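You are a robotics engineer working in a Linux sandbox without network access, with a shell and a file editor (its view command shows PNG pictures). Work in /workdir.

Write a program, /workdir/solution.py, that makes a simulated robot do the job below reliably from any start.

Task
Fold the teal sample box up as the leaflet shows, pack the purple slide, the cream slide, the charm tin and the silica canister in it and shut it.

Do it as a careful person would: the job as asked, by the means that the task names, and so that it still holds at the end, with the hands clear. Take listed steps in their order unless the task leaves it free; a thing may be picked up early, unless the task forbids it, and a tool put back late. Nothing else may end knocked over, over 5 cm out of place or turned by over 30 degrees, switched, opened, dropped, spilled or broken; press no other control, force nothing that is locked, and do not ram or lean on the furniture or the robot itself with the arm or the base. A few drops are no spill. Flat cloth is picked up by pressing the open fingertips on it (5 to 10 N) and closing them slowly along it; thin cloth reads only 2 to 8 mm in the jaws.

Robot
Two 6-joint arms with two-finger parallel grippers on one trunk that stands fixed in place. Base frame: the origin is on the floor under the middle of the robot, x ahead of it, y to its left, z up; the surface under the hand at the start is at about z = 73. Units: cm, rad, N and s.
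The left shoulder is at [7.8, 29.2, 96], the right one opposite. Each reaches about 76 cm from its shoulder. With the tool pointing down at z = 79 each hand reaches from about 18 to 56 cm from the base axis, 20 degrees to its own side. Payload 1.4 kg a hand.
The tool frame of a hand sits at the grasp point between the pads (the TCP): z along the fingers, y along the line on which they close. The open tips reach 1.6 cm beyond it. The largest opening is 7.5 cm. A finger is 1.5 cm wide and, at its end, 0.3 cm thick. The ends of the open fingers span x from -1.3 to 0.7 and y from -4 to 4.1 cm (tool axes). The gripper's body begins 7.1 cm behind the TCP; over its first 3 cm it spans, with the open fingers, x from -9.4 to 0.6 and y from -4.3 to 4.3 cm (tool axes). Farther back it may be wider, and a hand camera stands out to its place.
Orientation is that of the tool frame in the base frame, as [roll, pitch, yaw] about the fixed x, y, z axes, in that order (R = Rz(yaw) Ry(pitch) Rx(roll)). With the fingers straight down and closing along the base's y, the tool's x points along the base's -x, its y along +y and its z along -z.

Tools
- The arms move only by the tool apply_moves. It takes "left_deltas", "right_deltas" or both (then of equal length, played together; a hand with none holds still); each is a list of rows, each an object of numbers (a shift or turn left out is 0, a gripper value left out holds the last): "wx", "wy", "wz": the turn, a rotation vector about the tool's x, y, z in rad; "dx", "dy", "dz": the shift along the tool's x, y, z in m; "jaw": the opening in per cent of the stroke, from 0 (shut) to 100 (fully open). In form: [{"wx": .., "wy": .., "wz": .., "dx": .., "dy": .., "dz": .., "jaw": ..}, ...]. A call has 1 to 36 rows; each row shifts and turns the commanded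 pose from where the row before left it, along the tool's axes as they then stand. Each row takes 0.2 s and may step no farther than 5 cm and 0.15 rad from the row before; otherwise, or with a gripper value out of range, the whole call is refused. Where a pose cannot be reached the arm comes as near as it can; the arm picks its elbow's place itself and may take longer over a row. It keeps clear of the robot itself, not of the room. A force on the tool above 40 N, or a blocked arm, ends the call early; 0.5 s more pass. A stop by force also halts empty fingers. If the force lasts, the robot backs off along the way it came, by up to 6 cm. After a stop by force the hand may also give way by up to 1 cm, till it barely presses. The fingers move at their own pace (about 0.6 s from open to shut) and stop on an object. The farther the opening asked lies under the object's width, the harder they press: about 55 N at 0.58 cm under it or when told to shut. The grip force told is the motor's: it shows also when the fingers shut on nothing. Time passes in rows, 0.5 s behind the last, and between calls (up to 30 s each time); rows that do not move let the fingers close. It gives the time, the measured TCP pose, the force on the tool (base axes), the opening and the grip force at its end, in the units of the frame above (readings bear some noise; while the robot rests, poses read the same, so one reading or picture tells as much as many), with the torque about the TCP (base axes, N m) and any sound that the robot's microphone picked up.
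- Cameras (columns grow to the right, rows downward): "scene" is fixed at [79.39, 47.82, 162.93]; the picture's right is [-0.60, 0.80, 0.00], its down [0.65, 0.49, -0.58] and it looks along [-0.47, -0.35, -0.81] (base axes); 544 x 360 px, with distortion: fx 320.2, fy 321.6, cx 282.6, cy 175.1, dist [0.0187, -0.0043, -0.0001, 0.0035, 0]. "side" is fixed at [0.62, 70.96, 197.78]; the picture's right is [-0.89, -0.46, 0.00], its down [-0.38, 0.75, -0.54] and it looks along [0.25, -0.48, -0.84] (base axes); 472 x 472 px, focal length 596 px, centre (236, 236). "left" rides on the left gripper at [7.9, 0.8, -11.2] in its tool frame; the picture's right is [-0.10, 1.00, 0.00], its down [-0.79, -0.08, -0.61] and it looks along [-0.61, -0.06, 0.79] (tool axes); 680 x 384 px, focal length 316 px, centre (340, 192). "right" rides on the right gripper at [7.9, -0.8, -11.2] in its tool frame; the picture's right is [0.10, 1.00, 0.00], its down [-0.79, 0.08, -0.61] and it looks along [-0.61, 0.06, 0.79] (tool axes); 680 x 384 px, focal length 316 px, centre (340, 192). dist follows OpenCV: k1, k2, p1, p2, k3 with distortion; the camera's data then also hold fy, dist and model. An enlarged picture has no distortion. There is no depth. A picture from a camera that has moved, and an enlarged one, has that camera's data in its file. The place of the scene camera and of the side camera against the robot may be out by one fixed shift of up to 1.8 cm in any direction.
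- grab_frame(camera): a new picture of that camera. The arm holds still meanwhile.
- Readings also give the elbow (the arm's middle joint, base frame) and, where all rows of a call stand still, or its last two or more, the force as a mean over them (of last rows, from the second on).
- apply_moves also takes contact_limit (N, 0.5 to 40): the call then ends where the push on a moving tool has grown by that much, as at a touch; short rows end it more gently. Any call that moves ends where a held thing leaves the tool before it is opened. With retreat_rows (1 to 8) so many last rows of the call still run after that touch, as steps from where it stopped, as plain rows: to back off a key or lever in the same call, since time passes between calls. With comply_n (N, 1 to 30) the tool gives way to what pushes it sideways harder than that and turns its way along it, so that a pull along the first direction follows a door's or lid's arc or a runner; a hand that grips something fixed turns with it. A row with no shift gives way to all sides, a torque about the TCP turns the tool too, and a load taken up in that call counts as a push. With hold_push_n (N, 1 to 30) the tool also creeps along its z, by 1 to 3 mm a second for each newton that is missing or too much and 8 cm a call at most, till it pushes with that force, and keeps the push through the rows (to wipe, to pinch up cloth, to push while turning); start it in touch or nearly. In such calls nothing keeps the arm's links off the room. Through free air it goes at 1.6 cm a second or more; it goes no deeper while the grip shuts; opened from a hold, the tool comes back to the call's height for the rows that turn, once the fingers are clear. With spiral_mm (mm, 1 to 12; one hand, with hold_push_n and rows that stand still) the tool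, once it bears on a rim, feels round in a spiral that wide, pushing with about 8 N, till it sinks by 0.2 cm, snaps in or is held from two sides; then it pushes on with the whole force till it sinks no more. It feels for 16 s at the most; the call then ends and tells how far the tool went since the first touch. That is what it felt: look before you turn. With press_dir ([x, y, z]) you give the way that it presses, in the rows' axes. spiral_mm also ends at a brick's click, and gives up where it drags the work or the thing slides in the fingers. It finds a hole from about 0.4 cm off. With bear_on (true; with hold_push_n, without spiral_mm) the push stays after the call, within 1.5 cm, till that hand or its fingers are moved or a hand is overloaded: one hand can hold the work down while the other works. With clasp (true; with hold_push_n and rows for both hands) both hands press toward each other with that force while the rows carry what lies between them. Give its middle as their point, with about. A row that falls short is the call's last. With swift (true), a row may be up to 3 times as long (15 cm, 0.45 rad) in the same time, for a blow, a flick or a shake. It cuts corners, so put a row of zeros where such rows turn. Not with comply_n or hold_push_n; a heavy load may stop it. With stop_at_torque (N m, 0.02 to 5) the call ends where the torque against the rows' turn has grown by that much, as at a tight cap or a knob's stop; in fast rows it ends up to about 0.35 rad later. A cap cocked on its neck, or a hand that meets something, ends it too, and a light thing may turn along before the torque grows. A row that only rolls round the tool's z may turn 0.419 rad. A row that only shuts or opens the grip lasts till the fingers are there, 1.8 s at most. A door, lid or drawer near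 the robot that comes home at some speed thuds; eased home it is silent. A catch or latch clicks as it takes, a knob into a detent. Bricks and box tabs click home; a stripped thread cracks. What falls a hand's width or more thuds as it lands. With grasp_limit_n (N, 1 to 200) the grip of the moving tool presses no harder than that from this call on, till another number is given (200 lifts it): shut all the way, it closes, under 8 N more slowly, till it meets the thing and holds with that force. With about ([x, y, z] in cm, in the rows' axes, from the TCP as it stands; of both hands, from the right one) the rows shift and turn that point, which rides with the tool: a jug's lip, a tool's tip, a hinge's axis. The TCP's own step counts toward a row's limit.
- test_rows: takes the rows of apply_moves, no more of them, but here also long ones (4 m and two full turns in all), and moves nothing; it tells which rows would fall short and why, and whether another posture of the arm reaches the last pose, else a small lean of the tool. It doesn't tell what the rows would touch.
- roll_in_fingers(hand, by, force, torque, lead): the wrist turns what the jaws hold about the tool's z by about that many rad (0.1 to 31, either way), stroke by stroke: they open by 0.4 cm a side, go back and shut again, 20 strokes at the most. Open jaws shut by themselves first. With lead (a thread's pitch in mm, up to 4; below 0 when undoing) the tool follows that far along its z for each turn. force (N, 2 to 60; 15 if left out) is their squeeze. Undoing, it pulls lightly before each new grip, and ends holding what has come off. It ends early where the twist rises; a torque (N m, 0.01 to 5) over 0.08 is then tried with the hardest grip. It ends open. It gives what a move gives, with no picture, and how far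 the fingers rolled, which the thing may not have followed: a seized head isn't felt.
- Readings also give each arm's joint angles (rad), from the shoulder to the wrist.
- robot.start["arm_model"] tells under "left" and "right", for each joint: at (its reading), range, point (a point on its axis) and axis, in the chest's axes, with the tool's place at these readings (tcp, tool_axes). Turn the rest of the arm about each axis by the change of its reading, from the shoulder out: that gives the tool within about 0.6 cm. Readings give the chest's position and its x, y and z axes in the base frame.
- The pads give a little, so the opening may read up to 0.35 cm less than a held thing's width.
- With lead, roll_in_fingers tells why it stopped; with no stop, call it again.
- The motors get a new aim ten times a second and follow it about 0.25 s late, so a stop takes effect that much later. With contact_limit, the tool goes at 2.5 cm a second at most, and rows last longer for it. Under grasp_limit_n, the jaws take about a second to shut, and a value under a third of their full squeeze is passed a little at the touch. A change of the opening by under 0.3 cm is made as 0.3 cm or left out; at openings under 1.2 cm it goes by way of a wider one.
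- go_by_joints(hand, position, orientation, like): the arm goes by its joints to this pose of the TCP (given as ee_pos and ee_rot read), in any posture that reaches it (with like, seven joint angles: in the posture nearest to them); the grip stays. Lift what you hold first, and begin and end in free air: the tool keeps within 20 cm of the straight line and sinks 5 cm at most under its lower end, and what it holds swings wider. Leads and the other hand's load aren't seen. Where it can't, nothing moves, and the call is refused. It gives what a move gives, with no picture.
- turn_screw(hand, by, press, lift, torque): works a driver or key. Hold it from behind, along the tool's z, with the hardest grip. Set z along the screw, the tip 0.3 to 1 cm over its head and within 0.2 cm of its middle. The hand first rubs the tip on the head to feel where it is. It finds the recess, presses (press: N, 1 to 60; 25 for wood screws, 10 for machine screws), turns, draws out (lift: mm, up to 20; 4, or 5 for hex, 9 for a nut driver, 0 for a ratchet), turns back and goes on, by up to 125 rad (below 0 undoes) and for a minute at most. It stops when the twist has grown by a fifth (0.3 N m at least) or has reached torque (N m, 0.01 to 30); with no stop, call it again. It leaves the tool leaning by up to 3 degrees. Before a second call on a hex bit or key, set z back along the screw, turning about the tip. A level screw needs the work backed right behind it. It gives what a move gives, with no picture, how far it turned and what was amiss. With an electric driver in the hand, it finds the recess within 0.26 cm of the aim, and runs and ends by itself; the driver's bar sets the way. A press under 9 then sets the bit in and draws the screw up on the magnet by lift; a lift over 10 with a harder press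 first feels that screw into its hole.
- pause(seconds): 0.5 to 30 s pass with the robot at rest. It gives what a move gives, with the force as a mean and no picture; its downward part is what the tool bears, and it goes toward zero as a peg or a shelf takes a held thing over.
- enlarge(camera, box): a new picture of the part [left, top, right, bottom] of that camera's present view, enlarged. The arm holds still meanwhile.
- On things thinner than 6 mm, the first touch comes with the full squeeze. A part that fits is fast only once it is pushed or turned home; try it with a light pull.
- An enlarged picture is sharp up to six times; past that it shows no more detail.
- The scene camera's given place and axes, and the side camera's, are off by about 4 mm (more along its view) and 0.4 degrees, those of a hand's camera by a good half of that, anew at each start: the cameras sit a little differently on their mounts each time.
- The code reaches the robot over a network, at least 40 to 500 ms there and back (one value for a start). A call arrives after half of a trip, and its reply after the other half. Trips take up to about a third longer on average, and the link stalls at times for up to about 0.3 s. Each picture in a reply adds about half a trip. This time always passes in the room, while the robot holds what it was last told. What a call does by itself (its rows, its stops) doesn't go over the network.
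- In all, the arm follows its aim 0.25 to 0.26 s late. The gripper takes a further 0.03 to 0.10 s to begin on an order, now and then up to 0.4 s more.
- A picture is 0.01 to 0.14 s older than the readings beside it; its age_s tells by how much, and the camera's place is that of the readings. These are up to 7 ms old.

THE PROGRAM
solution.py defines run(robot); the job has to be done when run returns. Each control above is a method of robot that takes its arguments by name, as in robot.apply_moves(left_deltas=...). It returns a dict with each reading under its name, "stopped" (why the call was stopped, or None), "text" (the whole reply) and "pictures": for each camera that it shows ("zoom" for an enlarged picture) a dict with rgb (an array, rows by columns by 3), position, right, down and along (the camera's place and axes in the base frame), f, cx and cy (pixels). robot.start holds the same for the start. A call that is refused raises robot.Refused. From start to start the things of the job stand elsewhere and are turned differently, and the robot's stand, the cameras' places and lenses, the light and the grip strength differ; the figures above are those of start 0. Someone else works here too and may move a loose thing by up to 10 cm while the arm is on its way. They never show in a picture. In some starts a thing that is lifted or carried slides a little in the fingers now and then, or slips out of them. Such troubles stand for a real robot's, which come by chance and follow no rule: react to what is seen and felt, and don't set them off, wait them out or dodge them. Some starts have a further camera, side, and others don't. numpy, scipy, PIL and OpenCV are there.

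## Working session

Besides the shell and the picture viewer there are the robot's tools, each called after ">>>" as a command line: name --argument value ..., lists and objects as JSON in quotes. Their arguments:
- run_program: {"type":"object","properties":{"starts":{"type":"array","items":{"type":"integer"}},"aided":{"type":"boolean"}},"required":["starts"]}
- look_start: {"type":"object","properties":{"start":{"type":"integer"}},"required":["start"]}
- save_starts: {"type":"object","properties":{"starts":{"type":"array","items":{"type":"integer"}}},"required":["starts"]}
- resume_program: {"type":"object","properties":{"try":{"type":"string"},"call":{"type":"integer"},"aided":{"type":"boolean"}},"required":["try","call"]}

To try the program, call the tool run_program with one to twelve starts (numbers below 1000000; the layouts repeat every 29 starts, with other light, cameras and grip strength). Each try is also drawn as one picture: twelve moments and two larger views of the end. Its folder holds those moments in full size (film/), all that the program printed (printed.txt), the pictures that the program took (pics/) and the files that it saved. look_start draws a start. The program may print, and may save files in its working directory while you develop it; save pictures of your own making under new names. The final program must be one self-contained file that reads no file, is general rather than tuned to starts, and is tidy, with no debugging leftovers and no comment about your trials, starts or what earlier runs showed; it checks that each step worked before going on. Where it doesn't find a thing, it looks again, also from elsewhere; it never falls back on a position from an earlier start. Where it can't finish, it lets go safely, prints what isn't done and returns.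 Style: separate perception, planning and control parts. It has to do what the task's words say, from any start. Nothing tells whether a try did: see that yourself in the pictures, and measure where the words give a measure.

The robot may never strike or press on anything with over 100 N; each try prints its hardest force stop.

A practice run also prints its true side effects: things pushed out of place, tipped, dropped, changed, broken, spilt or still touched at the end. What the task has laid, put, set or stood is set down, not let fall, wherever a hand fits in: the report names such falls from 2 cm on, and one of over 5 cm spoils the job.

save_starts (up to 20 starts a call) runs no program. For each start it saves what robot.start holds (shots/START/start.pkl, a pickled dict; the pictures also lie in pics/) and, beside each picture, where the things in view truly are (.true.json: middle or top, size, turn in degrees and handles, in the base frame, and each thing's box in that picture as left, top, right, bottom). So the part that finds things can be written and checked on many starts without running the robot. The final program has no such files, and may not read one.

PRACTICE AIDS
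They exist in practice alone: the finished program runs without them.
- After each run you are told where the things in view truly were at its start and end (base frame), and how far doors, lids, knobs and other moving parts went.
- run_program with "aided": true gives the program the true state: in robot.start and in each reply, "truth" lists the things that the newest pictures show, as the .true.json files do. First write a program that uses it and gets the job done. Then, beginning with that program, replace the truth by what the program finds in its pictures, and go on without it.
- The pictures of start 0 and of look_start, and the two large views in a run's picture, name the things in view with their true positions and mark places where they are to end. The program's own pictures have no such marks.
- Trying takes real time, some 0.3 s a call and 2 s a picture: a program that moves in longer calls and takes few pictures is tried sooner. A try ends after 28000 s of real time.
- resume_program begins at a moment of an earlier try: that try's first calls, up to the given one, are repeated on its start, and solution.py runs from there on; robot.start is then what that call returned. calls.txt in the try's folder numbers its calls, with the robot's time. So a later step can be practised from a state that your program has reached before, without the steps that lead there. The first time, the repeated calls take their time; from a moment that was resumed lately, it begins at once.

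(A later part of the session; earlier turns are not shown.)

```bash
cd /workdir && cat src/b_perception.py
```

```text
# ======================================================================================================
# Perception: pictures
# ======================================================================================================

def sampled(image, pixels):
    u, v = np.moveaxis(pixels.astype(np.float32), -1, 0)
    return cv2.remap(image, u, v, cv2.INTER_LINEAR, borderMode=cv2.BORDER_REPLICATE)


def read_pose(reading, hand):
    return pose(reading[hand + "_ee_pos"], Rotation.from_euler("xyz", reading[hand + "_ee_rot"]).as_matrix())


def camera_pose(picture):
    axes = Rotation.from_matrix(np.stack([picture[key] for key in ("right", "down", "along")], 1))
    return pose(picture["position"], axes.as_matrix())


class View:
    """A hand camera's picture, its pose (axes: right, down, along) and the arms' readings."""

    def __init__(self, camera, picture, joints, openings):
        self.camera, self.joints, self.openings = camera, dict(joints), dict(openings)
        self.rgb, self.focal = picture["rgb"], picture["f"]
        self.centre = np.array([picture["cx"], picture["cy"]]) - 0.5
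        if "dist" in picture:
            lens, ideal = (np.array([[self.focal, 0, self.centre[0]], [0, fy, self.centre[1]], [0, 0, 1]])
                           for fy in (picture["fy"], self.focal))
            self.rgb = cv2.undistort(self.rgb, lens, np.array(picture["dist"], float), None, ideal)
        self.told = self.pose = camera_pose(picture)
        self.size = np.array(self.rgb.shape[1::-1])
        red, green, blue = np.moveaxis(cv2.GaussianBlur(self.rgb.astype(np.float32), (0, 0), 0.7), -1, 0)
        self.teal = np.minimum(green, 1.15 * blue) - red
        self.tint = self.teal / (green + 20)
        self.hidden = self.blank_mask()

    @cached_property
    def tones(self):
        return Tones(self)

    def shrunk(self, factor):
        small = copy.copy(self)
        small.focal, small.centre = self.focal / factor, self.centre / factor
        small.rgb, small.tint, small.hidden = (image[::factor, ::factor] for image in (self.rgb, self.tint, self.hidden))
        return small

    def blank_mask(self):
        return np.zeros(self.rgb.shape[:2], np.uint8)

    def local(self, points):
        return moved(inverse(self.pose), points)

    def pixels(self, points):
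        local = self.local(points)
        return local[..., :2] / np.maximum(local[..., 2:], 0.5) * self.focal + self.centre

    def shows(self, points, border=4):
        pixels = self.pixels(points)
        return (self.local(points)[..., 2] > 3) & ((pixels > border) & (pixels < self.size - 1 - border)).all(-1)

    def on_level(self, pixels, z):
        """Where the rays through these pixels meet a level plane."""
        slopes = (np.asarray(pixels, float) - self.centre) / self.focal
        rays = slopes @ self.pose[:3, :2].T + self.pose[:3, 2]
        return self.pose[:3, 3] + rays * (z - self.pose[2, 3]) / rays[..., 2:]

    def paint(self, mask, corners, value=1):
        """Fills a polygon in space, as far as it lies before the camera."""
        local, kept = self.local(corners), []
        for a, b in zip(local, np.roll(local, -1, 0)):
            if a[2] >= 1:
                kept.append(a)
            if (a[2] >= 1) != (b[2] >= 1):
                kept.append(a + (b - a) * (1 - a[2]) / (b[2] - a[2]))
        if len(kept) > 2:
            kept = np.array(kept)
            pixels = kept[:, :2] / kept[:, 2:] * self.focal + self.centre
            cv2.fillPoly(mask, [np.round(pixels * 8).astype(np.int32)], value, cv2.LINE_8, 3)

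    def hide(self, points):
        """Marks the hull of these points as hiding what lies behind."""
        points = points[self.local(points)[:, 2] > 0.7]
        if len(points) > 2:
            cv2.fillConvexPoly(self.hidden, cv2.convexHull(self.pixels(points).astype(np.int32)), 1)


def finger_corners(opening, side):
    return np.array([(x, side * (opening / 2 + y), z) for x, y, z in (
        (0.4, -0.1, 1.7), (-1.3, -0.1, 1.7), (0.4, 0.4, 1.7), (-1.3, 0.4, 1.7), (0.6, -0.1, -7),
        (0.6, 2.7, -6), (0.6, 2.7, -8), (-9, 2.7, -7), (-9, -0.1, -7))])


PALM_CORNERS = np.array(list(itertools.product((0.8, -9.4), (-5.5, 5.5), (-6.6, -10))), float)
BALL = unit([p for p in itertools.product((-1, 0, 1), repeat=3) if any(p)])


def hide_arms(view, belief):
    view.hidden[:] = 0
    for hand, arm in belief.arms.items():
        tool, joints, _ = arm.chain(belief.actual(hand, view.joints[hand]))
        for side in (1, -1):
            view.hide(moved(tool, finger_corners(view.openings[hand], side)))
        view.hide(moved(tool, PALM_CORNERS))
        if hand != view.camera:
            links = [*joints[1:5], moved(tool, (-4.4, 0, -10)), moved(tool, (8.5, 0, -12.5))]
            for a, b, radius in zip(links, links[1:], (6, 6, 5.5, 5.5, 4)):
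                view.hide(np.vstack([a + radius * BALL, b + radius * BALL]))
    view.hidden = cv2.dilate(view.hidden, np.ones((7, 7), np.uint8))


# ======================================================================================================
# Perception: the edges of the box
# ======================================================================================================

def blank_chart():
    """The flat blank drawn in millimetres, each panel with its number from 1 on."""
    chart = np.zeros((700, 700), np.uint8)
    for i, panel in enumerate(PANELS.values()):
        cv2.fillPoly(chart, [np.round(panel.outline * 10 + 350).astype(np.int32)], i + 1)
    return chart


def panel_at(points):
    """The index of the panel at points of the flat blank; -1 beside it."""
    u, v = np.clip(np.round(points[:, :2] * 10 + 350), 0, 699).astype(int).T
    return CHART[v, u].astype(int) - 1


def rim_samples():
    rims = [edge_samples(panel.outline, 0.5) for panel in PANELS.values()]
    owners = np.concatenate([np.full(len(points), i) for i, (points, _) in enumerate(rims)])
    return *map(np.vstack, zip(*rims)), owners


CHART = blank_chart()
RIM_POINTS, RIM_DIRECTIONS, RIM_OWNERS = rim_samples()
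RIM_IS_CUT = panel_at(RIM_POINTS + 0.3 * RIM_DIRECTIONS[:, ::-1] * (1, -1)) < 0
RIM_IS_CUT |= np.isin(RIM_OWNERS, [i for i, name in enumerate(PANELS) if "ear" in name]) & (abs(RIM_POINTS[:, 1]) > 7.4)
MOVED_BY = np.array([[crease in creases_under(name) for crease in CREASES] for name in PANELS])


@dataclass
class Edges:
    """Points at which the box's teal ends in a picture, with their panels and their outward normals (pixels)."""
    points: np.ndarray
    owners: np.ndarray
    normals: np.ndarray


def covered(box, eye, points):
    """Whether a panel lies between the eye and each point."""
    hits = np.zeros(len(points), bool)
    for i, name in enumerate(PANELS):
        to_panel = inverse(box.frames[name])
        start, rays = moved(to_panel, eye), (points - eye) @ to_panel[:3, :3].T
        share = (CARD * (start[2] > 0) - start[2]) / (rays[:, 2] + 1e-9)
        hits |= (share > 0) & (share < 0.992) & (panel_at(start + share[:, None] * rays) == i)
    return hits


def silhouette(view, box):
    mask = view.blank_mask()
    for name, panel in PANELS.items():
        view.paint(mask, moved(box.frames[name], lifted(panel.outline, CARD / 2)))
    return mask


def outline(view, box, inside=True):
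    """The box's silhouette, rounded at the creases, and inside of it the card's cut edges, which are brown."""
    eye = view.pose[:3, 3]
    middles, along, outward, front = np.zeros((4, len(RIM_POINTS), 3))
    for i, name in enumerate(PANELS):
        frame, own = box.frames[name], RIM_OWNERS == i
        middles[own], along[own] = moved(frame, lifted(RIM_POINTS[own], CARD / 2)), RIM_DIRECTIONS[own] @ frame[:3, :2].T
        outward[own], front[own] = np.cross(along[own], frame[:3, 2]), frame[:3, 2] * np.sign((eye - frame[:3, 3]) @ frame[:3, 2])
    rays = unit(middles - eye)
    aside = unit(np.cross(along, rays))
    aside *= np.sign((aside * outward).sum(1, keepdims=True))
    points = middles + CARD / 2 * np.where(RIM_IS_CUT[:, None], front, aside)
    pixels = view.pixels(middles)
    normals = unit((view.pixels(middles + 0.05 * along) - pixels)[:, ::-1] * (1, -1) + 1e-9)
    normals *= np.sign(((view.pixels(middles + 0.05 * aside) - pixels) * normals).sum(1, keepdims=True))
    cut = RIM_IS_CUT & (((pixels - view.pixels(points)) * normals).sum(1) > 0.8) & inside
    across = sampled(silhouette(view, box), pixels[:, None] + normals[:, None] * np.array([-2.5, 2.5, 4, 5.5])[:, None])
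    kept = view.shows(points) & (across[:, 0] > 0) & (cut | ~across[:, 1:].any(1)) & ((rays * front).sum(1) < -0.1)
    kept &= sampled(view.hidden, pixels[None])[0] == 0
    if inside:
        kept[kept] = ~(covered(box, eye, middles[kept]) & across[kept, 1:].any(1))
    return Edges(points[kept], RIM_OWNERS[kept], normals[kept])


def edge_offsets(view, edges, reach):
    """How far out (pixels) the step from teal to something else lies at each point, and if there is one."""
    if not len(edges.points):
        return np.zeros(0), np.zeros(0, bool)
    steps = np.arange(-reach - 3, reach + 3.01, 0.5)
    pixels = view.pixels(edges.points)[:, None] + edges.normals[:, None] * steps[:, None]
    teal, tint, hidden = (sampled(image, pixels) for image in (view.teal, view.tint, view.hidden))
    inner, outer, steps = tint[:, :-8], np.minimum(tint[:, 6:-2], tint[:, 8:]), steps[4:-4]
    drop = np.where((inner > 0.17) & (outer < 0.6 * inner) & (hidden[:, 8:] == 0), teal[:, 2:-6] - teal[:, 6:-2], 0)
    best = np.argmax(np.cbrt(np.maximum(drop - 3, 0)) * (1 - 0.5 * abs(steps) / (reach + 1)), 1).clip(1, len(steps) - 2)
    for _ in range(3):
        a, b, c = (drop[np.arange(len(best)), best + k] for k in (-1, 0, 1))
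        best = (best + (c > b) - (a > b) * 1).clip(1, len(steps) - 2)
    a, b, c = (drop[np.arange(len(best)), best + k] for k in (-1, 0, 1))
    return steps[best] + 0.5 * np.clip(0.5 * (a - c) / np.minimum(a - 2 * b + c, -1e-6), -1, 1), b > 6


def agreement(view, box):
    """Counts the edge points that the picture bears out, less those that it does not."""
    offsets, found = edge_offsets(view, outline(view, box), 5)
    return (found * np.exp(-(offsets / 3) ** 2) - 0.4).sum()


def mismatch(view, box):
    """The teal that joins the box's silhouette from outside, and what is not teal within it, as shares of its area."""
    small = view.shrunk(2)
    drawn, teal = silhouette(small, box), (small.tint > 0.2) & (small.hidden == 0)
    within, beyond = (cv2.erode(mask, np.ones((7, 7))) > small.hidden for mask in (drawn, 1 - drawn))
    patches = cv2.connectedComponents(cv2.erode(teal.astype(np.uint8), np.ones((3, 3))))[1]
    joined = np.isin(patches, patches[within]) & (patches > 0)
    return np.array([(joined & beyond).sum(), (within & ~teal).sum()]) / (within.sum() + 500)


def climbed(score, state, strides):
    """The best score and state that hill climbing finds; a state is an x and a y, followed by angles."""
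    best, steps = score(state), np.diag([1, 1] + [5] * (len(state) - 2))
    for stride in strides:
        for _ in range(4 + 2 * len(state)):
            tries = state + stride * np.vstack([steps, -steps])
            scores = [score(attempt) for attempt in tries]
            if max(scores) <= best:
                break
            best, state = max(scores), tries[np.argmax(scores)]
    return best, state


def likeliest_box(view, box, loose, anywhere):
    """The box that covers the most teal, with the loose creases at any angle: near its last place, or anywhere."""
    small = view.shrunk(4)
    worth = np.where(small.tint > 0.17, 1.0, -1.0) * (small.hidden == 0)

    def shaped(state):
        return (box.folded(dict(zip(loose, state[3:]))) if loose else box).at(state[:3])

    def score(state):
        return worth[silhouette(small, shaped(state)) > 0].sum()

    if anywhere:
        places = np.array(list(itertools.product((34, 42, 50), (-12, 0, 12), range(0, 360, 20))), float)
    else:
        places = place_of(box.place) + list(itertools.product((-7, 0, 7), (-7, 0, 7), (-20, 0, 20)))
    guesses = sorted((np.r_[place, [box.angles[name] for name in loose]] for place in places), key=score, reverse=True)
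    rough = max((climbed(score, guess, (3, 1.5)) for guess in guesses[:10 if anywhere else 4]), key=lambda result: result[0])
    return shaped(climbed(score, rough[1], (0.8, 0.4))[1])


# ======================================================================================================
# Perception: one Kalman filter for the errors of arms and cameras and for the state of the box
# ======================================================================================================

PLAY = np.radians([0.12, 0.15, 0.15, 0.3, 0.3, 0.3])
PLAY_RANGE = 0.8


@dataclass
class Fit:
    """A state that suits a picture, the panels of the edge points sought in it, and which of them were there."""
    mean: np.ndarray
    cov: np.ndarray
    box: Box
    owners: np.ndarray
    fitting: np.ndarray

    def share(self):
        return self.fitting.sum() / max(1, len(self.fitting))

    def score(self):
        return (self.fitting - 0.4).sum()

    def shows(self, name):
        """Whether the edges that hang on this crease were made out."""
        fitting = self.fitting[MOVED_BY[self.owners, CREASES.index(name)]]
        return fitting.sum() >= max(7, 0.7 * len(fitting))

    def is_sound(self, view):
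        """Whether most edges were found, and the areas agree too; an open box may show samples."""
        spill, holes = mismatch(view, self.box)
        shut = self.box.angles["back"] + self.box.angles["lid"] > 150
        return self.share() > 0.65 and self.fitting.sum() > 15 and spill < 0.1 and holes < (0.12 if shut else 0.5)


class Belief:
    """Holds each joint's fixed offset and its changing play, the cameras' mounts, and the box."""

    def __init__(self, start):
        self.arms = {hand: Kinematics(start, hand) for hand in HANDS}
        self.cameras = {hand: inverse(read_pose(start, hand)) @ camera_pose(start["pictures"][hand]) for hand in HANDS}
        spreads = {"place": (50, 50, 90), "creases": [0.3] * len(CREASES)}
        for hand in HANDS:
            spreads[hand, "offset"] = np.radians([1.2, 1.5, 1.7, 2.2, 2, 2])
            spreads[hand, "play"] = PLAY
            spreads[hand, "mount"] = [0.2] * 3 + [0.005] * 3
        ends = np.cumsum([len(spread) for spread in spreads.values()])
        self.slots = {key: slice(end - len(spreads[key]), end) for key, end in zip(spreads, ends)}
        self.mean = np.zeros(ends[-1])
        self.cov = np.diag(np.concatenate(list(spreads.values())) ** 2)
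        self.last_joints = {hand: np.zeros(6) for hand in HANDS}

    def __getitem__(self, key):
        return self.mean[self.slots[key]]

    @property
    def box(self):
        return Box(flat_pose(*self["place"]), dict(zip(CREASES, self["creases"])))

    def nearness(self, hand, joints):
        """How much of the play that was seen last still holds at these joints."""
        distance = np.linalg.norm(joints - self.last_joints[hand], axis=-1, keepdims=True)
        return np.exp(-(distance / PLAY_RANGE) ** 2)

    def joint_errors(self, hand, joints):
        return self[hand, "offset"] + self[hand, "play"] * self.nearness(hand, joints) + self.arms[hand].sag(joints)

    def actual(self, hand, joints):
        return joints + self.joint_errors(hand, joints)

    def forget(self, index, spread, value=None):
        """Sets entries anew, with no tie to what was known."""
        index = np.atleast_1d(np.arange(len(self.mean))[index])
        self.cov[index] = self.cov[:, index] = 0
        self.cov[index, index] = np.square(spread)
        if value is not None:
            self.mean[index] = value

    def expect(self, angles, spread):
        for name, angle in angles.items():
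            self.forget(self.slots["creases"].start + CREASES.index(name), spread, angle)

    def spread(self, name):
        return math.sqrt(np.diag(self.cov)[self.slots["creases"]][CREASES.index(name)])

    def doubtful(self):
        return [name for name in CREASES if self.spread(name) > 3]

    def loosen(self, key, spread):
        slot = self.slots[key]
        self.cov[slot, slot] += np.diag(np.square(spread))

    def carry_play(self, hand, joints):
        slot, kept = self.slots[hand, "play"], self.nearness(hand, joints)[0]
        self.mean[slot] *= kept
        self.cov[slot] *= kept
        self.cov[:, slot] *= kept
        self.loosen((hand, "play"), PLAY * math.sqrt(1.05 - kept ** 2))
        self.last_joints[hand] = joints

    def locate(self, view):
        """Sets the view's camera pose; returns how it shifts and turns with each entry of the state."""
        hand, slopes = view.camera, np.zeros((6, len(self.mean)))
        arm, joints, mount = self.arms[hand], self.actual(hand, view.joints[hand]), self[hand, "mount"]
        view.pose = arm.tool(joints) @ inverse(arm.tool(view.joints[hand])) @ view.told @ pose(mount[:3], turned(mount[3:]))
        for part in ("offset", "play"):
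            slopes[:, self.slots[hand, part]] = arm.jacobian(joints, view.pose[:3, 3])
        slopes[:, self.slots[hand, "mount"]] = np.kron(np.eye(2), view.pose[:3, :3])
        return slopes

    def edge_slopes(self, view, box, edges, camera_slopes):
        """How each edge point moves along its normal with each entry of the state."""
        local, points = view.local(edges.points), edges.points
        depthwise = -(edges.normals * local[:, :2]).sum(1) / local[:, 2]
        gradient = (np.c_[edges.normals, depthwise] * view.focal / local[:, 2:]) @ view.pose[:3, :3].T
        slopes = -np.c_[gradient, np.cross(points - view.pose[:3, 3], gradient)] @ camera_slopes

        def turning(point, axis):
            return np.radians(np.cross(points - point, gradient) @ axis)

        slopes[:, self.slots["place"]] = np.c_[gradient[:, :2], turning(box.place[:3, 3], EZ)]
        folds = np.stack([turning(*box.crease(name)) for name in CREASES], 1)
        slopes[:, self.slots["creases"]] = folds * MOVED_BY[edges.owners]
        return slopes

    def fit(self, view, guess, reaches):
        """Iterated update from a first guess, with edges sought ever nearer; changes nothing yet."""
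        prior, root = self.mean, np.linalg.cholesky(self.cov + 1e-12 * np.eye(len(self.mean)))
        whitened = np.linalg.solve(root, guess - prior)
        for reach in reaches:
            self.mean = prior + root @ whitened
            box, camera_slopes = self.box, self.locate(view)
            edges = outline(view, box, inside=reach <= 8)
            offsets, found = edge_offsets(view, edges, reach)
            slopes, step = self.edge_slopes(view, box, edges, camera_slopes) @ root, 0 * whitened
            for scale in max(0.5, reach / 5) * np.array([2, 2, 1, 1, 1, 1]):
                weights = found / (12 * (scale ** 2 + (offsets - slopes @ step) ** 2))
                information = slopes.T @ (slopes * weights[:, None]) + np.eye(len(prior))
                step = np.linalg.solve(information, slopes.T @ (weights * offsets) - whitened)
            whitened = whitened + step
        self.mean = prior + root @ whitened
        self.locate(view)
        fit = Fit(self.mean, root @ np.linalg.solve(information, root.T), self.box, edges.owners,
                  found & (abs(offsets - slopes @ step) < 1.1 + 0.05 * view.focal / view.local(edges.points)[:, 2]))
        self.mean = prior
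        return fit

    def with_best_angle(self, view, fit, name):
        """A guess with one crease at the angle that suits the picture best."""
        index = self.slots["creases"].start + CREASES.index(name)
        expected, spread = self.mean[index], math.sqrt(self.cov[index, index])
        angles = np.arange(max(-40 if "ear" in name else 0, expected - 3 * spread), min(130, expected + 3 * spread), 2.5)
        guess = fit.mean.copy()
        guess[index] = max(angles, key=lambda angle: agreement(view, fit.box.folded({name: angle}))
                           - ((angle - expected) / spread) ** 2 / 2)
        return guess

    def best_fit(self, view, guess):
        """Fits the whole, then each crease that is in doubt; None if the picture does not bear the result out."""
        fit = max((self.fit(view, guess, (30, 20, 12, 8, 8, 5, 3)[first:]) for first in (0, 2, 3)), key=Fit.score)
        for name in self.doubtful():
            fit = self.fit(view, self.with_best_angle(view, fit, name), (5, 3))
        fit = self.fit(view, fit.mean, (3,))
        return fit if fit.is_sound(view) else None

    def update(self, view, anywhere=False):
        """Takes a hand camera's picture in, if the box can be made out in it; returns the fit or None."""
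        self.carry_play(view.camera, view.joints[view.camera])
        self.loosen("creases", [np.clip(abs(angle) / 25, 0.1, 1) * (self.spread(name) < 2.5) for name, angle in self.box.angles.items()])
        self.locate(view)
        hide_arms(view, self)
        fit = None if anywhere else self.best_fit(view, self.mean)
        if not fit or fit.share() < 0.8:
            self.locate(view)
            guess, known = self.mean.copy(), self.cov.copy()
            likeliest = likeliest_box(view, self.box, [name for name in CREASES if self.spread(name) > 6], anywhere)
            guess[:3 + len(CREASES)] = *place_of(likeliest.place), *likeliest.angles.values()
            guess[2] = self.mean[2] + wrapped(guess[2] - self.mean[2])
            self.loosen("place", (50, 50, 500) if anywhere else (5, 5, 15))
            elsewhere, self.cov = self.best_fit(view, guess), known
            if elsewhere and elsewhere.share() > 0.8 and elsewhere.score() > (1.3 * fit.score() if fit else 0) + 12:
                fit = elsewhere
        if fit:
            unseen = {name: (self.box.angles[name], self.spread(name)) for name in self.doubtful() if not fit.shows(name)}
            self.mean, self.cov = fit.mean, fit.cov
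            for name, (angle, spread) in unseen.items():
                self.expect({name: angle}, spread)
        self.locate(view)
        return fit


# ======================================================================================================
# Perception: the samples and the table
# ======================================================================================================

class Tones:
    """Which pixels of a view show the bare table, and which the samples' colours."""

    def __init__(self, view):
        red, green, blue = np.moveaxis(np.log(cv2.GaussianBlur(view.rgb.astype(np.float32), (0, 0), 1) + 4), -1, 0)
        shade = np.dstack([red - green, blue - green, green])
        brown = (abs(shade[..., :2] - (0.21, -0.23)) < 0.12).all(-1) & (view.hidden == 0)
        shade -= np.median(shade[brown], 0) if brown.any() else (0.21, -0.23, 4.7)
        plain = (abs(shade) < (0.06, 0.07, 0.6)).all(-1) & brown
        sums = cv2.blur(np.dstack([shade, 1 + 0 * red]) * plain[..., None], (161, 161))
        redness, blueness, brightness = np.moveaxis(shade - sums[..., :3] / (sums[..., 3:] + 0.02), -1, 0)
        self.bare = (abs(redness) < 0.065) & (abs(blueness) < 0.085) & (brightness < 0.3)
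        self.purple = (blueness > 0.33) & (redness > -0.25) & (brightness < 0.4)
        self.pale = ~self.bare & (redness > -0.3) & (abs(blueness - 0.15) < 0.27) & (brightness > -0.2) & ~self.purple
        self.pink = self.pale & (redness > -0.08) & (blueness > 0.17)


def figure(view, sample):
    """The sample's silhouette in a view; of the tin only the top, since its side mirrors the table."""
    mask = view.blank_mask()
    for part in sample.parts:
        shown = part[part[:, 2] > 0] if sample.parts is TIN else part
        pixels = view.pixels(moved(flat_pose(*sample.place), shown))
        cv2.fillConvexPoly(mask, cv2.convexHull(np.round(pixels * 8).astype(np.int32)), 1, cv2.LINE_8, 3)
    return mask


def blob_places(view, coloured, sample):
    """First guesses from the patches of a sample's colour that have about its size."""
    count, labels, stats, _ = cv2.connectedComponentsWithStats(cv2.erode(coloured.astype(np.uint8), np.ones((3, 3))))
    for i in np.flatnonzero(stats[1:, cv2.CC_STAT_AREA] > 25) + 1:
        points = view.on_level(np.argwhere(labels == i)[::3, ::-1], TABLE + 1.8)
        spreads, axes = np.linalg.eigh(np.cov(points[:, :2].T))
        length = 4 * math.sqrt(spreads[1])
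        if view.local(points)[:, 2].min() > 5 and (7 < length < 19 if sample.is_slide else 1.5 < length < 6):
            yield np.array([*points.mean(0)[:2], heading(axes[:, 1]) + 90])


def sightings(view, box, sample):
    """The places at which a view may show the sample, each with its credibility from 0 to 1."""
    tones, visible = view.tones, view.hidden == 0
    coloured = (tones.purple if "purple" in sample.name else tones.pale) & visible
    worth = (2 * coloured.astype(np.float32) - 1) * visible
    ground = tones.bare | (silhouette(view, box) > 0) & ~coloured

    def score(place):
        mask = figure(view, sample.at(place))
        return cv2.mean(worth, mask)[0] * cv2.countNonZero(mask)

    guesses = list(blob_places(view, coloured, sample))
    if sample.place is not None and view.shows(sample.cloud()).mean() > 0.5:
        guesses.append(sample.place)
    for guess in guesses:
        fits = [climbed(score, guess + (0, 0, turn), (0.8, 0.3, 0.1)) for turn in ((0, 180) if sample.is_slide else (0,))]
        seen = sample.at(max(fits, key=lambda fit: fit[0])[1] * (1, 1, sample.is_slide))
        mask, cloud = figure(view, seen), seen.cloud()
        shown = view.shows(cloud) & (sampled(view.hidden, view.pixels(cloud)[None])[0] == 0)
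        distance = cv2.distanceTransform(1 - mask, cv2.DIST_L2, 3) * view.local(cloud)[:, 2].mean() / view.focal
        inside, ring = (mask > 0) & visible, (distance > 0.3) & (distance < 1.2) & visible
        if shown.mean() > 0.5 and inside.any() and ring.any():
            pink = tones.pink[inside].mean()
            hue = 0.6 + 0.4 * pink if sample.parts is TIN else 1 - 0.7 * pink
            yield shown.mean() * coloured[inside].mean() * ground[ring].mean() * hue, seen


def best_sighting(views, box, sample, plausible):
    """The sample where the views agree on it most, or None."""
    found = [(weight, seen) for view in views for weight, seen in sightings(view, box, sample)
             if weight > 0.55 and plausible(seen)]

    def support(sighting):
        return sighting[0] + sum(weight ** 2 for weight, seen in found if seen.distance(sighting[1]) < 3)

    return max(found, key=support)[1] if found else None


CELL = 0.5
CELLS = np.stack(np.meshgrid(np.arange(5, 95, CELL), np.arange(-80, 80, CELL), [TABLE], indexing="ij"), -1)[:, :, 0]


def cells_near(points, distance):
    return cKDTree(points[:, :2]).query(CELLS[..., :2], distance_upper_bound=distance)[0] < distance


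class Table:
    """The table's near edge and right end, and what stands on it besides the things of the job."""

    def __init__(self, views, known):
        seen = bare = 0
        for view in views:
            pixels = view.pixels(CELLS)
            shown = view.shows(CELLS, 0) & (sampled(view.hidden, pixels) == 0) & (unit(view.pose[:3, 3] - CELLS)[..., 2] > 0.45)
            seen, bare = seen + shown, bare + shown * sampled(view.tones.bare.astype(np.uint8), pixels)
        share, known = bare / np.maximum(seen, 1), cells_near(known, 2)
        self.frame = self.corner((2 * share - 1) * (seen > 0) * ~known * (CELLS[..., 0] < 62))
        taken = (share < 0.25) & (seen > 0) & ~known & (self.inset(CELLS) > 2)
        taken = cv2.morphologyEx(taken.astype(np.uint8), cv2.MORPH_OPEN, np.ones((7, 7))) > 0
        self.obstacles = self.relief(taken)
        self.free = CELLS[(seen > 0) & ~taken & (self.inset(CELLS) > 0)]

    @staticmethod
    def corner(worth):
        """The frame whose first quadrant takes in the most worth."""
        def best(yaw):
            local = CELLS[..., :2].reshape(-1, 2) @ rotation(EZ, yaw)[:2, :2]
            bins = np.arange(5, 75, CELL), np.arange(-85, 70, CELL)
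            sums = np.histogram2d(*local.T, bins, weights=worth.ravel())[0][::-1, ::-1].cumsum(0).cumsum(1)[::-1, ::-1]
            i, j = np.unravel_index(sums.argmax(), sums.shape)
            return sums.max(), flat_pose(0, 0, yaw) @ pose((bins[0][i], bins[1][j], 0))

        return max(map(best, np.arange(-8, 8.1, 0.5)), key=lambda result: result[0])[1]

    def relief(self, taken):
        """Points on the obstacles: what stands at the back is taken to be tall and to lean away, the rest to be low."""
        behind = moved(inverse(self.frame), CELLS)[..., 0] > 37
        low = taken & (np.cumsum(taken & ~behind, 0) > 0) & (np.cumsum(np.diff(taken, axis=0, prepend=0) > 0, 0) == 1)
        heights = np.where(low, 7, np.minimum(2 * CELL * np.cumsum(taken & ~low, 0), 35))
        rim = taken & (cv2.erode(taken.astype(np.uint8), np.ones((3, 3))) == 0)
        points = CELLS + heights[..., None] * EZ
        return np.vstack([points[::4, ::4][taken[::4, ::4]], points[rim][::3], CELLS[rim & low][::3] + 3 * EZ])

    def inset(self, points):
        """How far points lie in from the table's edges."""
        return moved(inverse(self.frame), points)[..., :2].min(-1)
```

```bash
cd /workdir && cat src/c_planning.py | head -420
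```

```text
# ======================================================================================================
# Planning: strokes of a hand, and how well they fit
# ======================================================================================================

MOST_LAG = np.array([0.16, 0.16, 0.16, 0.19, 0.18, 0.18])  # rad; a joint that lags much more counts as blocked
FULL_GRIP = 200


@dataclass
class Aim:
    """A waypoint: the tool's true pose, and the force that it is to exert there with its point `at`."""
    pose: np.ndarray
    opening: float
    box: Box = None  # the shape of the box by then
    push: np.ndarray = (0, 0, 0)
    at: np.ndarray = (0, 0, FINGER_TIP)
    pace: float = 1.0  # cm a row on the way there
    wait: int = 0  # still rows once there
    grip: float = FULL_GRIP
    feel: bool = False  # whether to check there if the push was right


@dataclass
class Stroke:
    """The waypoints of one hand from free air to free air; its fingers may touch the named panels."""
    hand: str
    aims: list
    touches: tuple = ()
    merit: float = 0.0
    margin: float = 0.0  # room that it needs beyond the usual
    joints: np.ndarray = None

    @property
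    def widest(self):
        return max(aim.opening for aim in self.aims)


def displaced(stroke, motion):
    """The same stroke on something that has moved."""
    return replace(stroke, aims=[replace(aim, pose=motion @ aim.pose, push=motion[:3, :3] @ aim.push) for aim in stroke.aims])


def commanded_joints(belief, hand, aims):
    """The joint commands that bring the soft, miscalibrated arm to the aims, their least margin,
    and by what factor the hardest push is more than the arm can give."""
    arm = belief.arms[hand]
    joints, margin = arm.solve(np.array([aim.pose for aim in aims]))
    torques = arm.torques(joints, [aim.at for aim in aims], [aim.push for aim in aims])
    strain = np.maximum(1, (abs(torques) * MOTOR_GIVE / MOST_LAG).max(1, keepdims=True))
    torques /= strain
    joints = joints - belief.joint_errors(hand, joints - belief[hand, "offset"]) + torques * (MOTOR_GIVE + LINK_GIVE)
    if margin.min() < 0 or abs(np.diff(joints, axis=0)).max(initial=0) > 1.6:
        return joints, -1, strain.max()
    return joints, arm.solve(arm.tool(joints))[1].min(), strain.max()


def finger_distance(points, opening):
    """Lower bound of the distance from points in the tool's frame to the wedge-shaped fingers."""
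    x, y, back = points[:, 0], abs(points[:, 1]) - opening / 2, FINGER_TIP - points[:, 2]
    return np.max([-y, (y - 0.3 - 0.32 * back) * 0.95, x - 0.7, (-1.3 - 0.93 * back - x) * 0.73, -back, back - 9], 0)


def body_distance(points):
    def to_block(centre, half):
        return np.linalg.norm(np.maximum(abs(points - centre) - half, 0), axis=1)

    return np.minimum(to_block((-4.4, 0, -13.1), (5, 4.5, 6)), to_block((5, 0, -13), (5.5, 2.4, 2.6)))


BODY_CORNERS = np.array([*itertools.product((0.6, -9.4), (-4.5, 4.5), (-7.1, -19)),
                         *itertools.product((10.5,), (-2.4, 2.4), (-10.4, -15.6))])


def hand_points(aim):
    """Points on the surface of the hand at an aim."""
    fingers = [(x, side * (aim.opening / 2 + y), FINGER_TIP - back) for side in (1, -1) for back in np.arange(9)
               for x in np.linspace(0.7, -1.3 - 0.93 * back, 2 + back // 2) for y in (0, 0.3 + 0.32 * back)]
    body = itertools.product(np.linspace(0.6, -9.4, 4), np.linspace(-4.5, 4.5, 4), np.linspace(-7.1, -19, 5))
    camera = itertools.product((3, 6, 8.5, 10.5), (-2.4, 0, 2.4), (-10.4, -13, -15.6))
    return moved(aim.pose, [*fingers, *body, *camera])


def hand_room(stroke, points):
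    """Least room between a hand along its stroke and some points."""
    local = [(moved(inverse(aim.pose), points), aim.opening) for aim in stroke.aims]
    return min(min(finger_distance(p, opening).min(), body_distance(p).min()) for p, opening in local)


def clearance(stroke, obstacles):
    """Least room (cm) between the hand and all that it is not to touch."""
    room = 9.0
    for aim in stroke.aims:
        to_tool = inverse(aim.pose)
        others = moved(to_tool, np.vstack([aim.box.cloud(without=stroke.touches), obstacles]))
        everything = np.vstack([others, moved(to_tool, aim.box.cloud())])
        room = min(room, finger_distance(others, aim.opening).min() + 0.8, body_distance(everything).min() - 0.3,
                   moved(aim.pose, BODY_CORNERS)[:, 2].min() - TABLE - 0.5, 9 * (moved(aim.pose, TIP)[2] - TABLE + 0.3))
    return room


LINK_RADII = np.repeat([6.4, 6.4, 3.5], 5)


def link_points(arm, joints):
    """Points along the forearm, the wrist and the hand."""
    _, points, axes = arm.chain(joints)
    ends = np.concatenate([points[:, 2:5], points[:, 4:5] + 14 * axes[:, 5:]], 1)
    shares = np.linspace(0, 1, 5)[:, None]
    return (ends[:, :3, None] + np.diff(ends, axis=1)[:, :, None] * shares).reshape(len(joints), -1, 3)


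GUARD_BALLS = np.array([(9.5, 0, -12.5, 2.6), *((x, side * y, z, radius) for side in (1, -1) for x, y, z, radius in (
    (-1.3, 3.1, -2.2, 4.7), (0, 5.6, -5.7, 3), (-8.5, 5.6, -6.5, 3.1)))])


def trunk_room(arm, stroke):
    """Least room between an arm and the robot's platform, as the robot's own guard reckons it."""
    def distance(points):
        return np.hypot(np.maximum(points[..., 0] - 14.3, 0), np.maximum(points[..., 2] - 85.4, 0))

    centres = GUARD_BALLS[:, :3] * (1, 0.55 + 0.45 * stroke.widest / FULL_OPENING, 1)
    balls = np.array([moved(T, centres) for T in arm.tool(stroke.joints)])
    return min((distance(balls) - GUARD_BALLS[:, 3]).min(), (distance(link_points(arm, stroke.joints)) - 0.75 * LINK_RADII).min())


def arm_room(belief, first, second):
    a, b = (link_points(belief.arms[stroke.hand], stroke.joints).reshape(-1, len(LINK_RADII), 1, 3)
            for stroke in (first, second))
    distances = np.linalg.norm(a[:, None] - b.swapaxes(1, 2), axis=-1)
    return (distances - LINK_RADII - LINK_RADII[:, None]).min()


def comfort(room, enough):
    """Zero where there is room enough, falling to -1 where there is none."""
    return -max(0.0, 1 - room / enough) ** 2


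def ranked(belief, strokes, obstacles, keep=40):
    """The strokes that can be made, best first."""
    reachable = []
    for stroke in strokes:
        stroke.joints, margin, strain = commanded_joints(belief, stroke.hand, stroke.aims)
        if margin > 0.03 and (room := trunk_room(belief.arms[stroke.hand], stroke)) > 0:
            stroke.merit += comfort(margin, 0.2) + comfort(room, 2.5) - 4 * (strain - 1)
            reachable.append(stroke)
    clear = []
    for stroke in sorted(reachable, key=lambda stroke: -stroke.merit):
        room = clearance(stroke, obstacles) - stroke.margin
        if room > 0:
            stroke.merit += comfort(room, 1.5)
            clear.append(stroke)
        if len(clear) == keep:
            break
    return sorted(clear, key=lambda stroke: -stroke.merit)


def best_pairs(belief, strokes, holding, obstacles):
    """Pairs of a stroke and a hold of the other hand that leaves room for it, best first."""
    strokes, pairs = ranked(belief, strokes, obstacles, 20), []
    for hand in {stroke.hand for stroke in strokes}:
        holds = ranked(belief, holding(other(hand)), obstacles, 150)
        for stroke in (stroke for stroke in strokes if stroke.hand == hand and holds):
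            swept = np.vstack([aim.box.cloud(without=holds[0].touches) for aim in stroke.aims[::3]])
            for hold in holds:
                room = arm_room(belief, stroke, replace(hold, joints=hold.joints[-1:]))
                if room > -1:
                    lever = np.linalg.norm(hold.aims[-1].pose[:2, 3] - stroke.aims[2].pose[:2, 3])
                    pairs.append((stroke.merit + hold.merit + comfort(room, 7) - lever / 100, stroke, hold, swept))
    offered = []
    for _, stroke, hold, swept in sorted(pairs, key=lambda pair: -pair[0]):
        if (offered.count(id(stroke)) < 3 and clearance(replace(hold, aims=hold.aims[-1:]), swept) > 0.4
                and hand_room(stroke, hand_points(hold.aims[-1])) > 2):
            offered.append(id(stroke))
            yield stroke, hold


def route(arm, start, goal, obstacles, enough):
    """Free-air poses from one pose to another: up, across with the joints turning evenly, and down."""
    def above(end, height):
        inward = unit((arm.foot - end[:3, 3]) * (1, 1, 0))
        rises = np.array([shifted(end, max(0, height - less - end[2, 3]) * EZ + pull * inward)
                          for less in (0, 3, 6) for pull in (0, 2, 4, 7)] + [end])
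        return rises[np.argmax(np.append(arm.solve(rises[:-1])[1] > 0.03, True))]

    best = None
    for height in TABLE + np.array([12, 16, 21, 26, 32]):
        first, last = (arm.solve(above(end, height))[0] for end in (start, goal))
        poses = arm.tool(np.linspace(first, last, 2 + int(abs(last - first).max() / 0.2)))
        room = min(hand_room(Stroke("", [Aim(T, opening) for T in poses]), obstacles) for opening in (0, FULL_OPENING))
        if best is None or room > best[0] + 0.3:
            best = room, [*poses, goal]
        if room > enough:
            break
    return best[1]


SIGHT_LINES = np.array([toward(bearing) * cos(elevation) + EZ * sin(elevation) for elevation in (85, 72, 60, 48)
                        for bearing in range(0, 360, 90 if elevation > 80 else 30)])


def viewing_strokes(belief, box, points, context, distances, liking):
    """Poses from which a hand's camera sees the points, and as much of their context, past its own fingers.

    `liking` gives the merits of directions from the points to the camera.
    """
    middle = points.mean(0)
    views = list(itertools.product(SIGHT_LINES, distances, range(0, 360, 30)))
    cameras = np.array([pose(middle + distance * line, tool_axes(-line, toward(roll + 1)) @ rotation(EX, -19))
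                        for line, distance, roll in views])

    def shown(some):
        local = np.einsum("cpi,cij->cpj", some - cameras[:, None, :3, 3], cameras[:, :3, :3])
        u, v = np.moveaxis(local[..., :2] / np.maximum(local[..., 2:], 1), -1, 0)
        return ((abs(u) < 0.98) & (abs(v) < 0.56) & ((v < -0.17) | (abs(u) > 0.48 + 1.1 * v))).mean(1)

    merits = 3 * shown(points) + shown(context) + liking(np.array([line for line, _, _ in views]))
    for hand in HANDS:
        tools = cameras @ inverse(belief.cameras[hand])
        joints, margin = belief.arms[hand].solve(tools)
        worth = np.where((margin > 0.1) & (tools[:, 2, 3] > TABLE + 7), merits - abs(joints[:, 4:]).sum(1) / 12, -np.inf)
        for i in np.argsort(-worth)[:40]:
            if np.isfinite(worth[i]):
                yield Stroke(hand, [Aim(tools[i], FULL_OPENING, box)], merit=worth[i], margin=2.5)


# ======================================================================================================
# Planning: the ways to fold
# ======================================================================================================

FOLDING_MOMENT = 0.55  # N cm for each cm of a crease's length


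def panel_width(name):
    """How far the free edge lies from the crease, across the panel's middle."""
    panel = PANELS[name]
    reaches = (panel.outline - panel.hinge) @ np.array([-panel.axis[1], panel.axis[0]])
    return reaches[0 if name == "inner" else reaches.argmax()]


def lowest_corner(R):
    """The tool's x of that corner of a fingertip which hangs lowest."""
    return 0.3 if R[2, 0] < 0 else -1.2


def leaning(up, out, axis, lean, flip):
    """Fingers down, closing across the crease, and leaning along it."""
    return rotation(out, lean) @ tool_axes(-up, flip * axis)


def lifting_strokes(box, name, places):
    """Raises a flat panel a little: one finger presses beside the crease, the other grips the free edge.

    The first pinch has only the card's thickness to hold on to; the second gets under the raised edge.
    """
    point, axis, out, up = box.fold_axes(name)
    span = panel_width(name) + 1.0
    wide = span + 0.6
    for hand, along, lean, flip, swing in itertools.product(HANDS, places, (-28, -15, 0, 15, 28), (1, -1), (32, 28)):
        R = leaning(up, out, axis, lean, flip)
        outer = np.sign(R[:, 1] @ out)
        foot = point + along * axis - 1.0 * out + CARD / 2 * up

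        def aim(width, angle, opening, height=0.0, press=0, share=0.0, **more):
            tip = np.array([lowest_corner(R), -outer * width / 2, FINGER_TIP])
            return Aim(tool_pose(foot + height * up, rotation(axis, angle) @ R, tip), opening,
                       box.folded({name: max(angle, 0)}), -press * up, tip + outer * share * width * EY, **more)

        def pinch(press, grip, angle, wait):
            held = dict(press=press, grip=grip)
            return [aim(wide, -2, wide, height=0.3, pace=1.5), aim(wide, -2, wide, press=press / 2, share=0.5),
                    aim(wide, -2, wide, press=press, share=0.3, wait=1, pace=1.5),
                    aim(span, -2, 0, share=0.3, wait=7, **held), aim(span, 5, 0, **held),
                    aim(span, angle / 2, 0, **held), aim(span, angle, 0, wait=wait, **held),
                    aim(wide - 0.5, angle, wide, press=press / 3, wait=1, pace=2.5),
                    aim(wide, angle - 4, wide, height=1, pace=2), aim(wide, 10, wide, height=1.5, pace=2.5)]

        aims = [aim(wide, 0, wide, height=4), *pinch(25, 12, 20, 3), *pinch(17, 8, swing, 3),
                aim(wide, 5, wide, height=5, pace=2.5)]
        yield Stroke(hand, aims, touched_with(name), merit=(swing - 32) / 20 - abs(lean) / 200)


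def touched_with(name):
    return (*creases_under(name), "base", *children(name))


def children(name):
    return [child for child in CREASES if name in creases_under(child)[1:]]


def rest_angle(folded_to):
    """Where a crease springs back to from this angle."""
    return 0.56 * folded_to


def crease_moment(name, angle, rest):
    """What it takes (N cm) to bend a crease to this angle from where it rests."""
    panel = PANELS[name]
    springy = max(15, 0.75 * rest)
    return FOLDING_MOMENT * np.ptp(panel.outline @ panel.axis) * np.clip((angle - rest) / springy, 0, 1)


def sweeping_strokes(box, name, places, end, depth, presses=(), outermost=None, tilts=(20, 10, 0)):
    """Folds a raised panel over with the pad of the trailing finger, presses it down if told, and eases it back.

    Where more panels follow, the pad slides under the outermost one like a ramp, so that they do not buckle.
    """
    point, axis, out, up = box.fold_axes(name)
    outermost = outermost or name
    edge = box.crease(outermost)[0] + panel_width(outermost) * np.cross(box.direction(EZ, outermost), axis) - point
    width, first = math.hypot(edge @ out, edge @ up), math.degrees(math.atan2(edge @ up, edge @ out))
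    for hand, along, tilt, lean, flip in itertools.product(HANDS, places, tilts, (-30, -15, 0, 15, 30), (1, -1)):
        R = rotation(axis, -tilt) @ leaning(up, out, axis, lean, flip)
        tip = np.array([lowest_corner(R), np.sign(R[:, 1] @ out) * FULL_OPENING / 2, FINGER_TIP])
        down = -up * cos(tilt) - out * sin(tilt)

        def aim(angle, rest, aside=np.zeros(3), **more):
            radial, normal = out * cos(angle) + up * sin(angle), up * cos(angle) - out * sin(angle)
            if angle < 90 - tilt:
                offset, lever = (width - 0.2) * radial + min(depth, (width * sin(angle) - 0.1) / cos(tilt)) * down, width
            else:
                offset, lever = (width - depth) * radial - CARD / 2 * normal, width - depth
            push = normal * crease_moment(name, angle, rest) / lever - 1.5 * up * (width * sin(angle) < 1.2)
            return Aim(tool_pose(point + along * axis + offset + aside, R, tip), FULL_OPENING,
                       box.folded({name: angle}), push, tip, **more)

        rest = rest_angle(end)
        ready = aim(first, first, (1.4 + 1.6 * sin(tilt)) * out)
        aims = [raised(ready, 5), ready]
        aims += [aim(angle, first, pace=0.7, feel=angle > 60) for angle in first + (end - first) * np.linspace(0, 1, 11) ** 1.3]
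        aims += [aim(end, first, feel=True, wait=2)]
        way = unit(0.4 * unit(aims[-1].push) + 0.6 * R[:, 2] - 0.3 * EZ)
        aims += [replace(aims[-1], push=press * way, feel=False, wait=3) for press in presses]
        aims += [aim(angle, rest, pace=0.5 if presses else 1) for angle in np.linspace(end, rest - 14, 6)[1:]]
        aims += [aim(rest - 14, rest, -(depth + 0.5) * down, pace=2)]
        aims += [raised(aims[-1], 3)]
        yield Stroke(hand, aims, touched_with(name), merit=(tilt - tilts[0]) / 60 - abs(lean) / 300)


SHUT_FINGERS = np.array([(x, side * (0.3 + 0.32 * back), FINGER_TIP - back) for back in np.arange(0, 7, 0.25)
                         for x in np.linspace(0.5, -1.3 - 0.93 * back, 4) for side in (1, -1)])
TIP = np.array([0, 0, FINGER_TIP])


def touching(box, name, R, spot, rest, off=0.0, **more):
    """The aim at which the shut fingers, their tip over a spot (x, y) of a panel, meet its outer face."""
    frame, panel = box.frames[name], PANELS[name]
    local = (SHUT_FINGERS - TIP) @ R.T @ frame[:3, :3] + (*spot, 0)
    over = ((local[:, :2] > panel.outline.min(0)) & (local[:, :2] < panel.outline.max(0))).all(1)
    first = np.argmax(np.where(over, local[:, 2], -9))
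    lever = np.cross(local[first] - (*panel.hinge, 0), EZ) @ (*panel.axis, 0)
    push = frame[:3, 2] * crease_moment(name, box.angles[name], rest) / max(lever, 2)
    tip = moved(frame, (*spot, -local[first, 2] - off))
    return Aim(tool_pose(tip, R, TIP), 0, box, push, SHUT_FINGERS[first], **more)


def raised(aim, by, **changes):
    return replace(aim, **dict(pose=shifted(aim.pose, by * EZ), push=np.zeros(3), wait=0, pace=2, feel=False) | changes)


def ear_strokes(box, name, end):
    """Carries an ear round its upright crease, then stands its side wall up again.

    The fingers meet the ear low and far out: a push high up would tip the wall in and jam the ear on the floor.
    Toward the end the wall gives way outward.
    """
    side, first = PANELS[name].parent, box.angles[name]
    box = box.folded({side: 84})
    point, axis, out, inward = box.fold_axes(name)
    sx, sy = np.sign(PANELS[name].hinge)
    for hand, lean, overhang, facing in itertools.product(HANDS, (18, 27, 36), (-15, -5, 5, 15, 25), range(25, 151, 25)):
        fingers = -EZ - out * math.tan(math.radians(lean)) - inward * (1, 1, 0) * math.tan(math.radians(overhang))
        R = tool_axes(fingers, rotation(axis, facing) @ inward)

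        def on_ear(angle, rest, **more):
            height, radius = (np.interp(angle, (40, 100), ends) for ends in ((1.7, 3.0), (4.5, 4.2)))
            spot = sx * (HALF_LENGTH + height), sy * (7.33 + radius)
            return touching(box.folded({name: angle, side: np.interp(angle, (90, 170), (84, 64))}), name, R, spot, rest, **more)

        def on_side(angle, **more):
            return touching(box.folded({side: angle, name: rest}), side, R, (sx * 14.8, sy * 4.5), 80, **more)

        rest = rest_angle(end)
        ready = on_ear(first - 20, first, off=1.5)
        aims = [raised(ready, 6), ready]
        aims += [on_ear(angle, first, pace=0.7, feel=angle > 60) for angle in np.linspace(first, end, 9)]
        aims += [on_ear(end, first, feel=True, wait=2)]
        aims += [on_ear(angle, rest) for angle in np.linspace(end, rest - 25, 5)[1:]]
        ready = on_side(66, off=0.7)
        aims += [raised(aims[-1], 4.5), raised(ready, 3.2), ready, on_side(100, pace=0.7, wait=1), on_side(72, off=0.5, pace=0.5)]
        aims += [raised(aims[-1], 4)]
        contact = moved(inverse(aims[3].box.frames[name]) @ aims[3].pose, aims[3].at)
        tipping = (abs(contact[0]) - HALF_LENGTH) / (abs(contact[1]) - 7.33)
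        yield Stroke(hand, aims, (side, *children(side)), merit=-2 * max(0, tipping - 0.4) - abs(facing - 75) / 200 - abs(overhang + 5) / 150)


def righting_strokes(box, side):
    """Stands a side wall up that leans outward."""
    point, axis, out, up = box.fold_axes(side)
    for hand, along, tilt, lean, flip in itertools.product(HANDS, (-3, 0, 3), (20, 10, 0), (-25, 0, 25), (1, -1)):
        R = rotation(axis, -tilt) @ leaning(up, out, axis, lean, flip)

        def aim(angle, **more):
            return touching(box.folded({side: angle}), side, R, (np.sign(PANELS[side].hinge[0]) * 14.8, along), 80, **more)

        ready = aim(box.angles[side] - 5, off=1)
        aims = [raised(ready, 4), ready, aim(90, pace=0.7), aim(101, pace=0.7, wait=1), aim(75, off=0.5, pace=0.5)]
        yield Stroke(hand, aims + [raised(aims[-1], 4)], (side, *children(side)),
                     merit=tilt / 100 - abs(lean) / 200)


FRONT = ("front", "top", "inner")


def rolling_strokes(box, places):
    """Raises the front wall, rolls the inner wall over the ears and pinches both till the tabs are home."""
    point, axis, out, up = box.fold_axes("front")
    first = np.array([box.angles[name] for name in FRONT])
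    free_edge, inset = -14.225 - panel_width("inner"), 1.5
```

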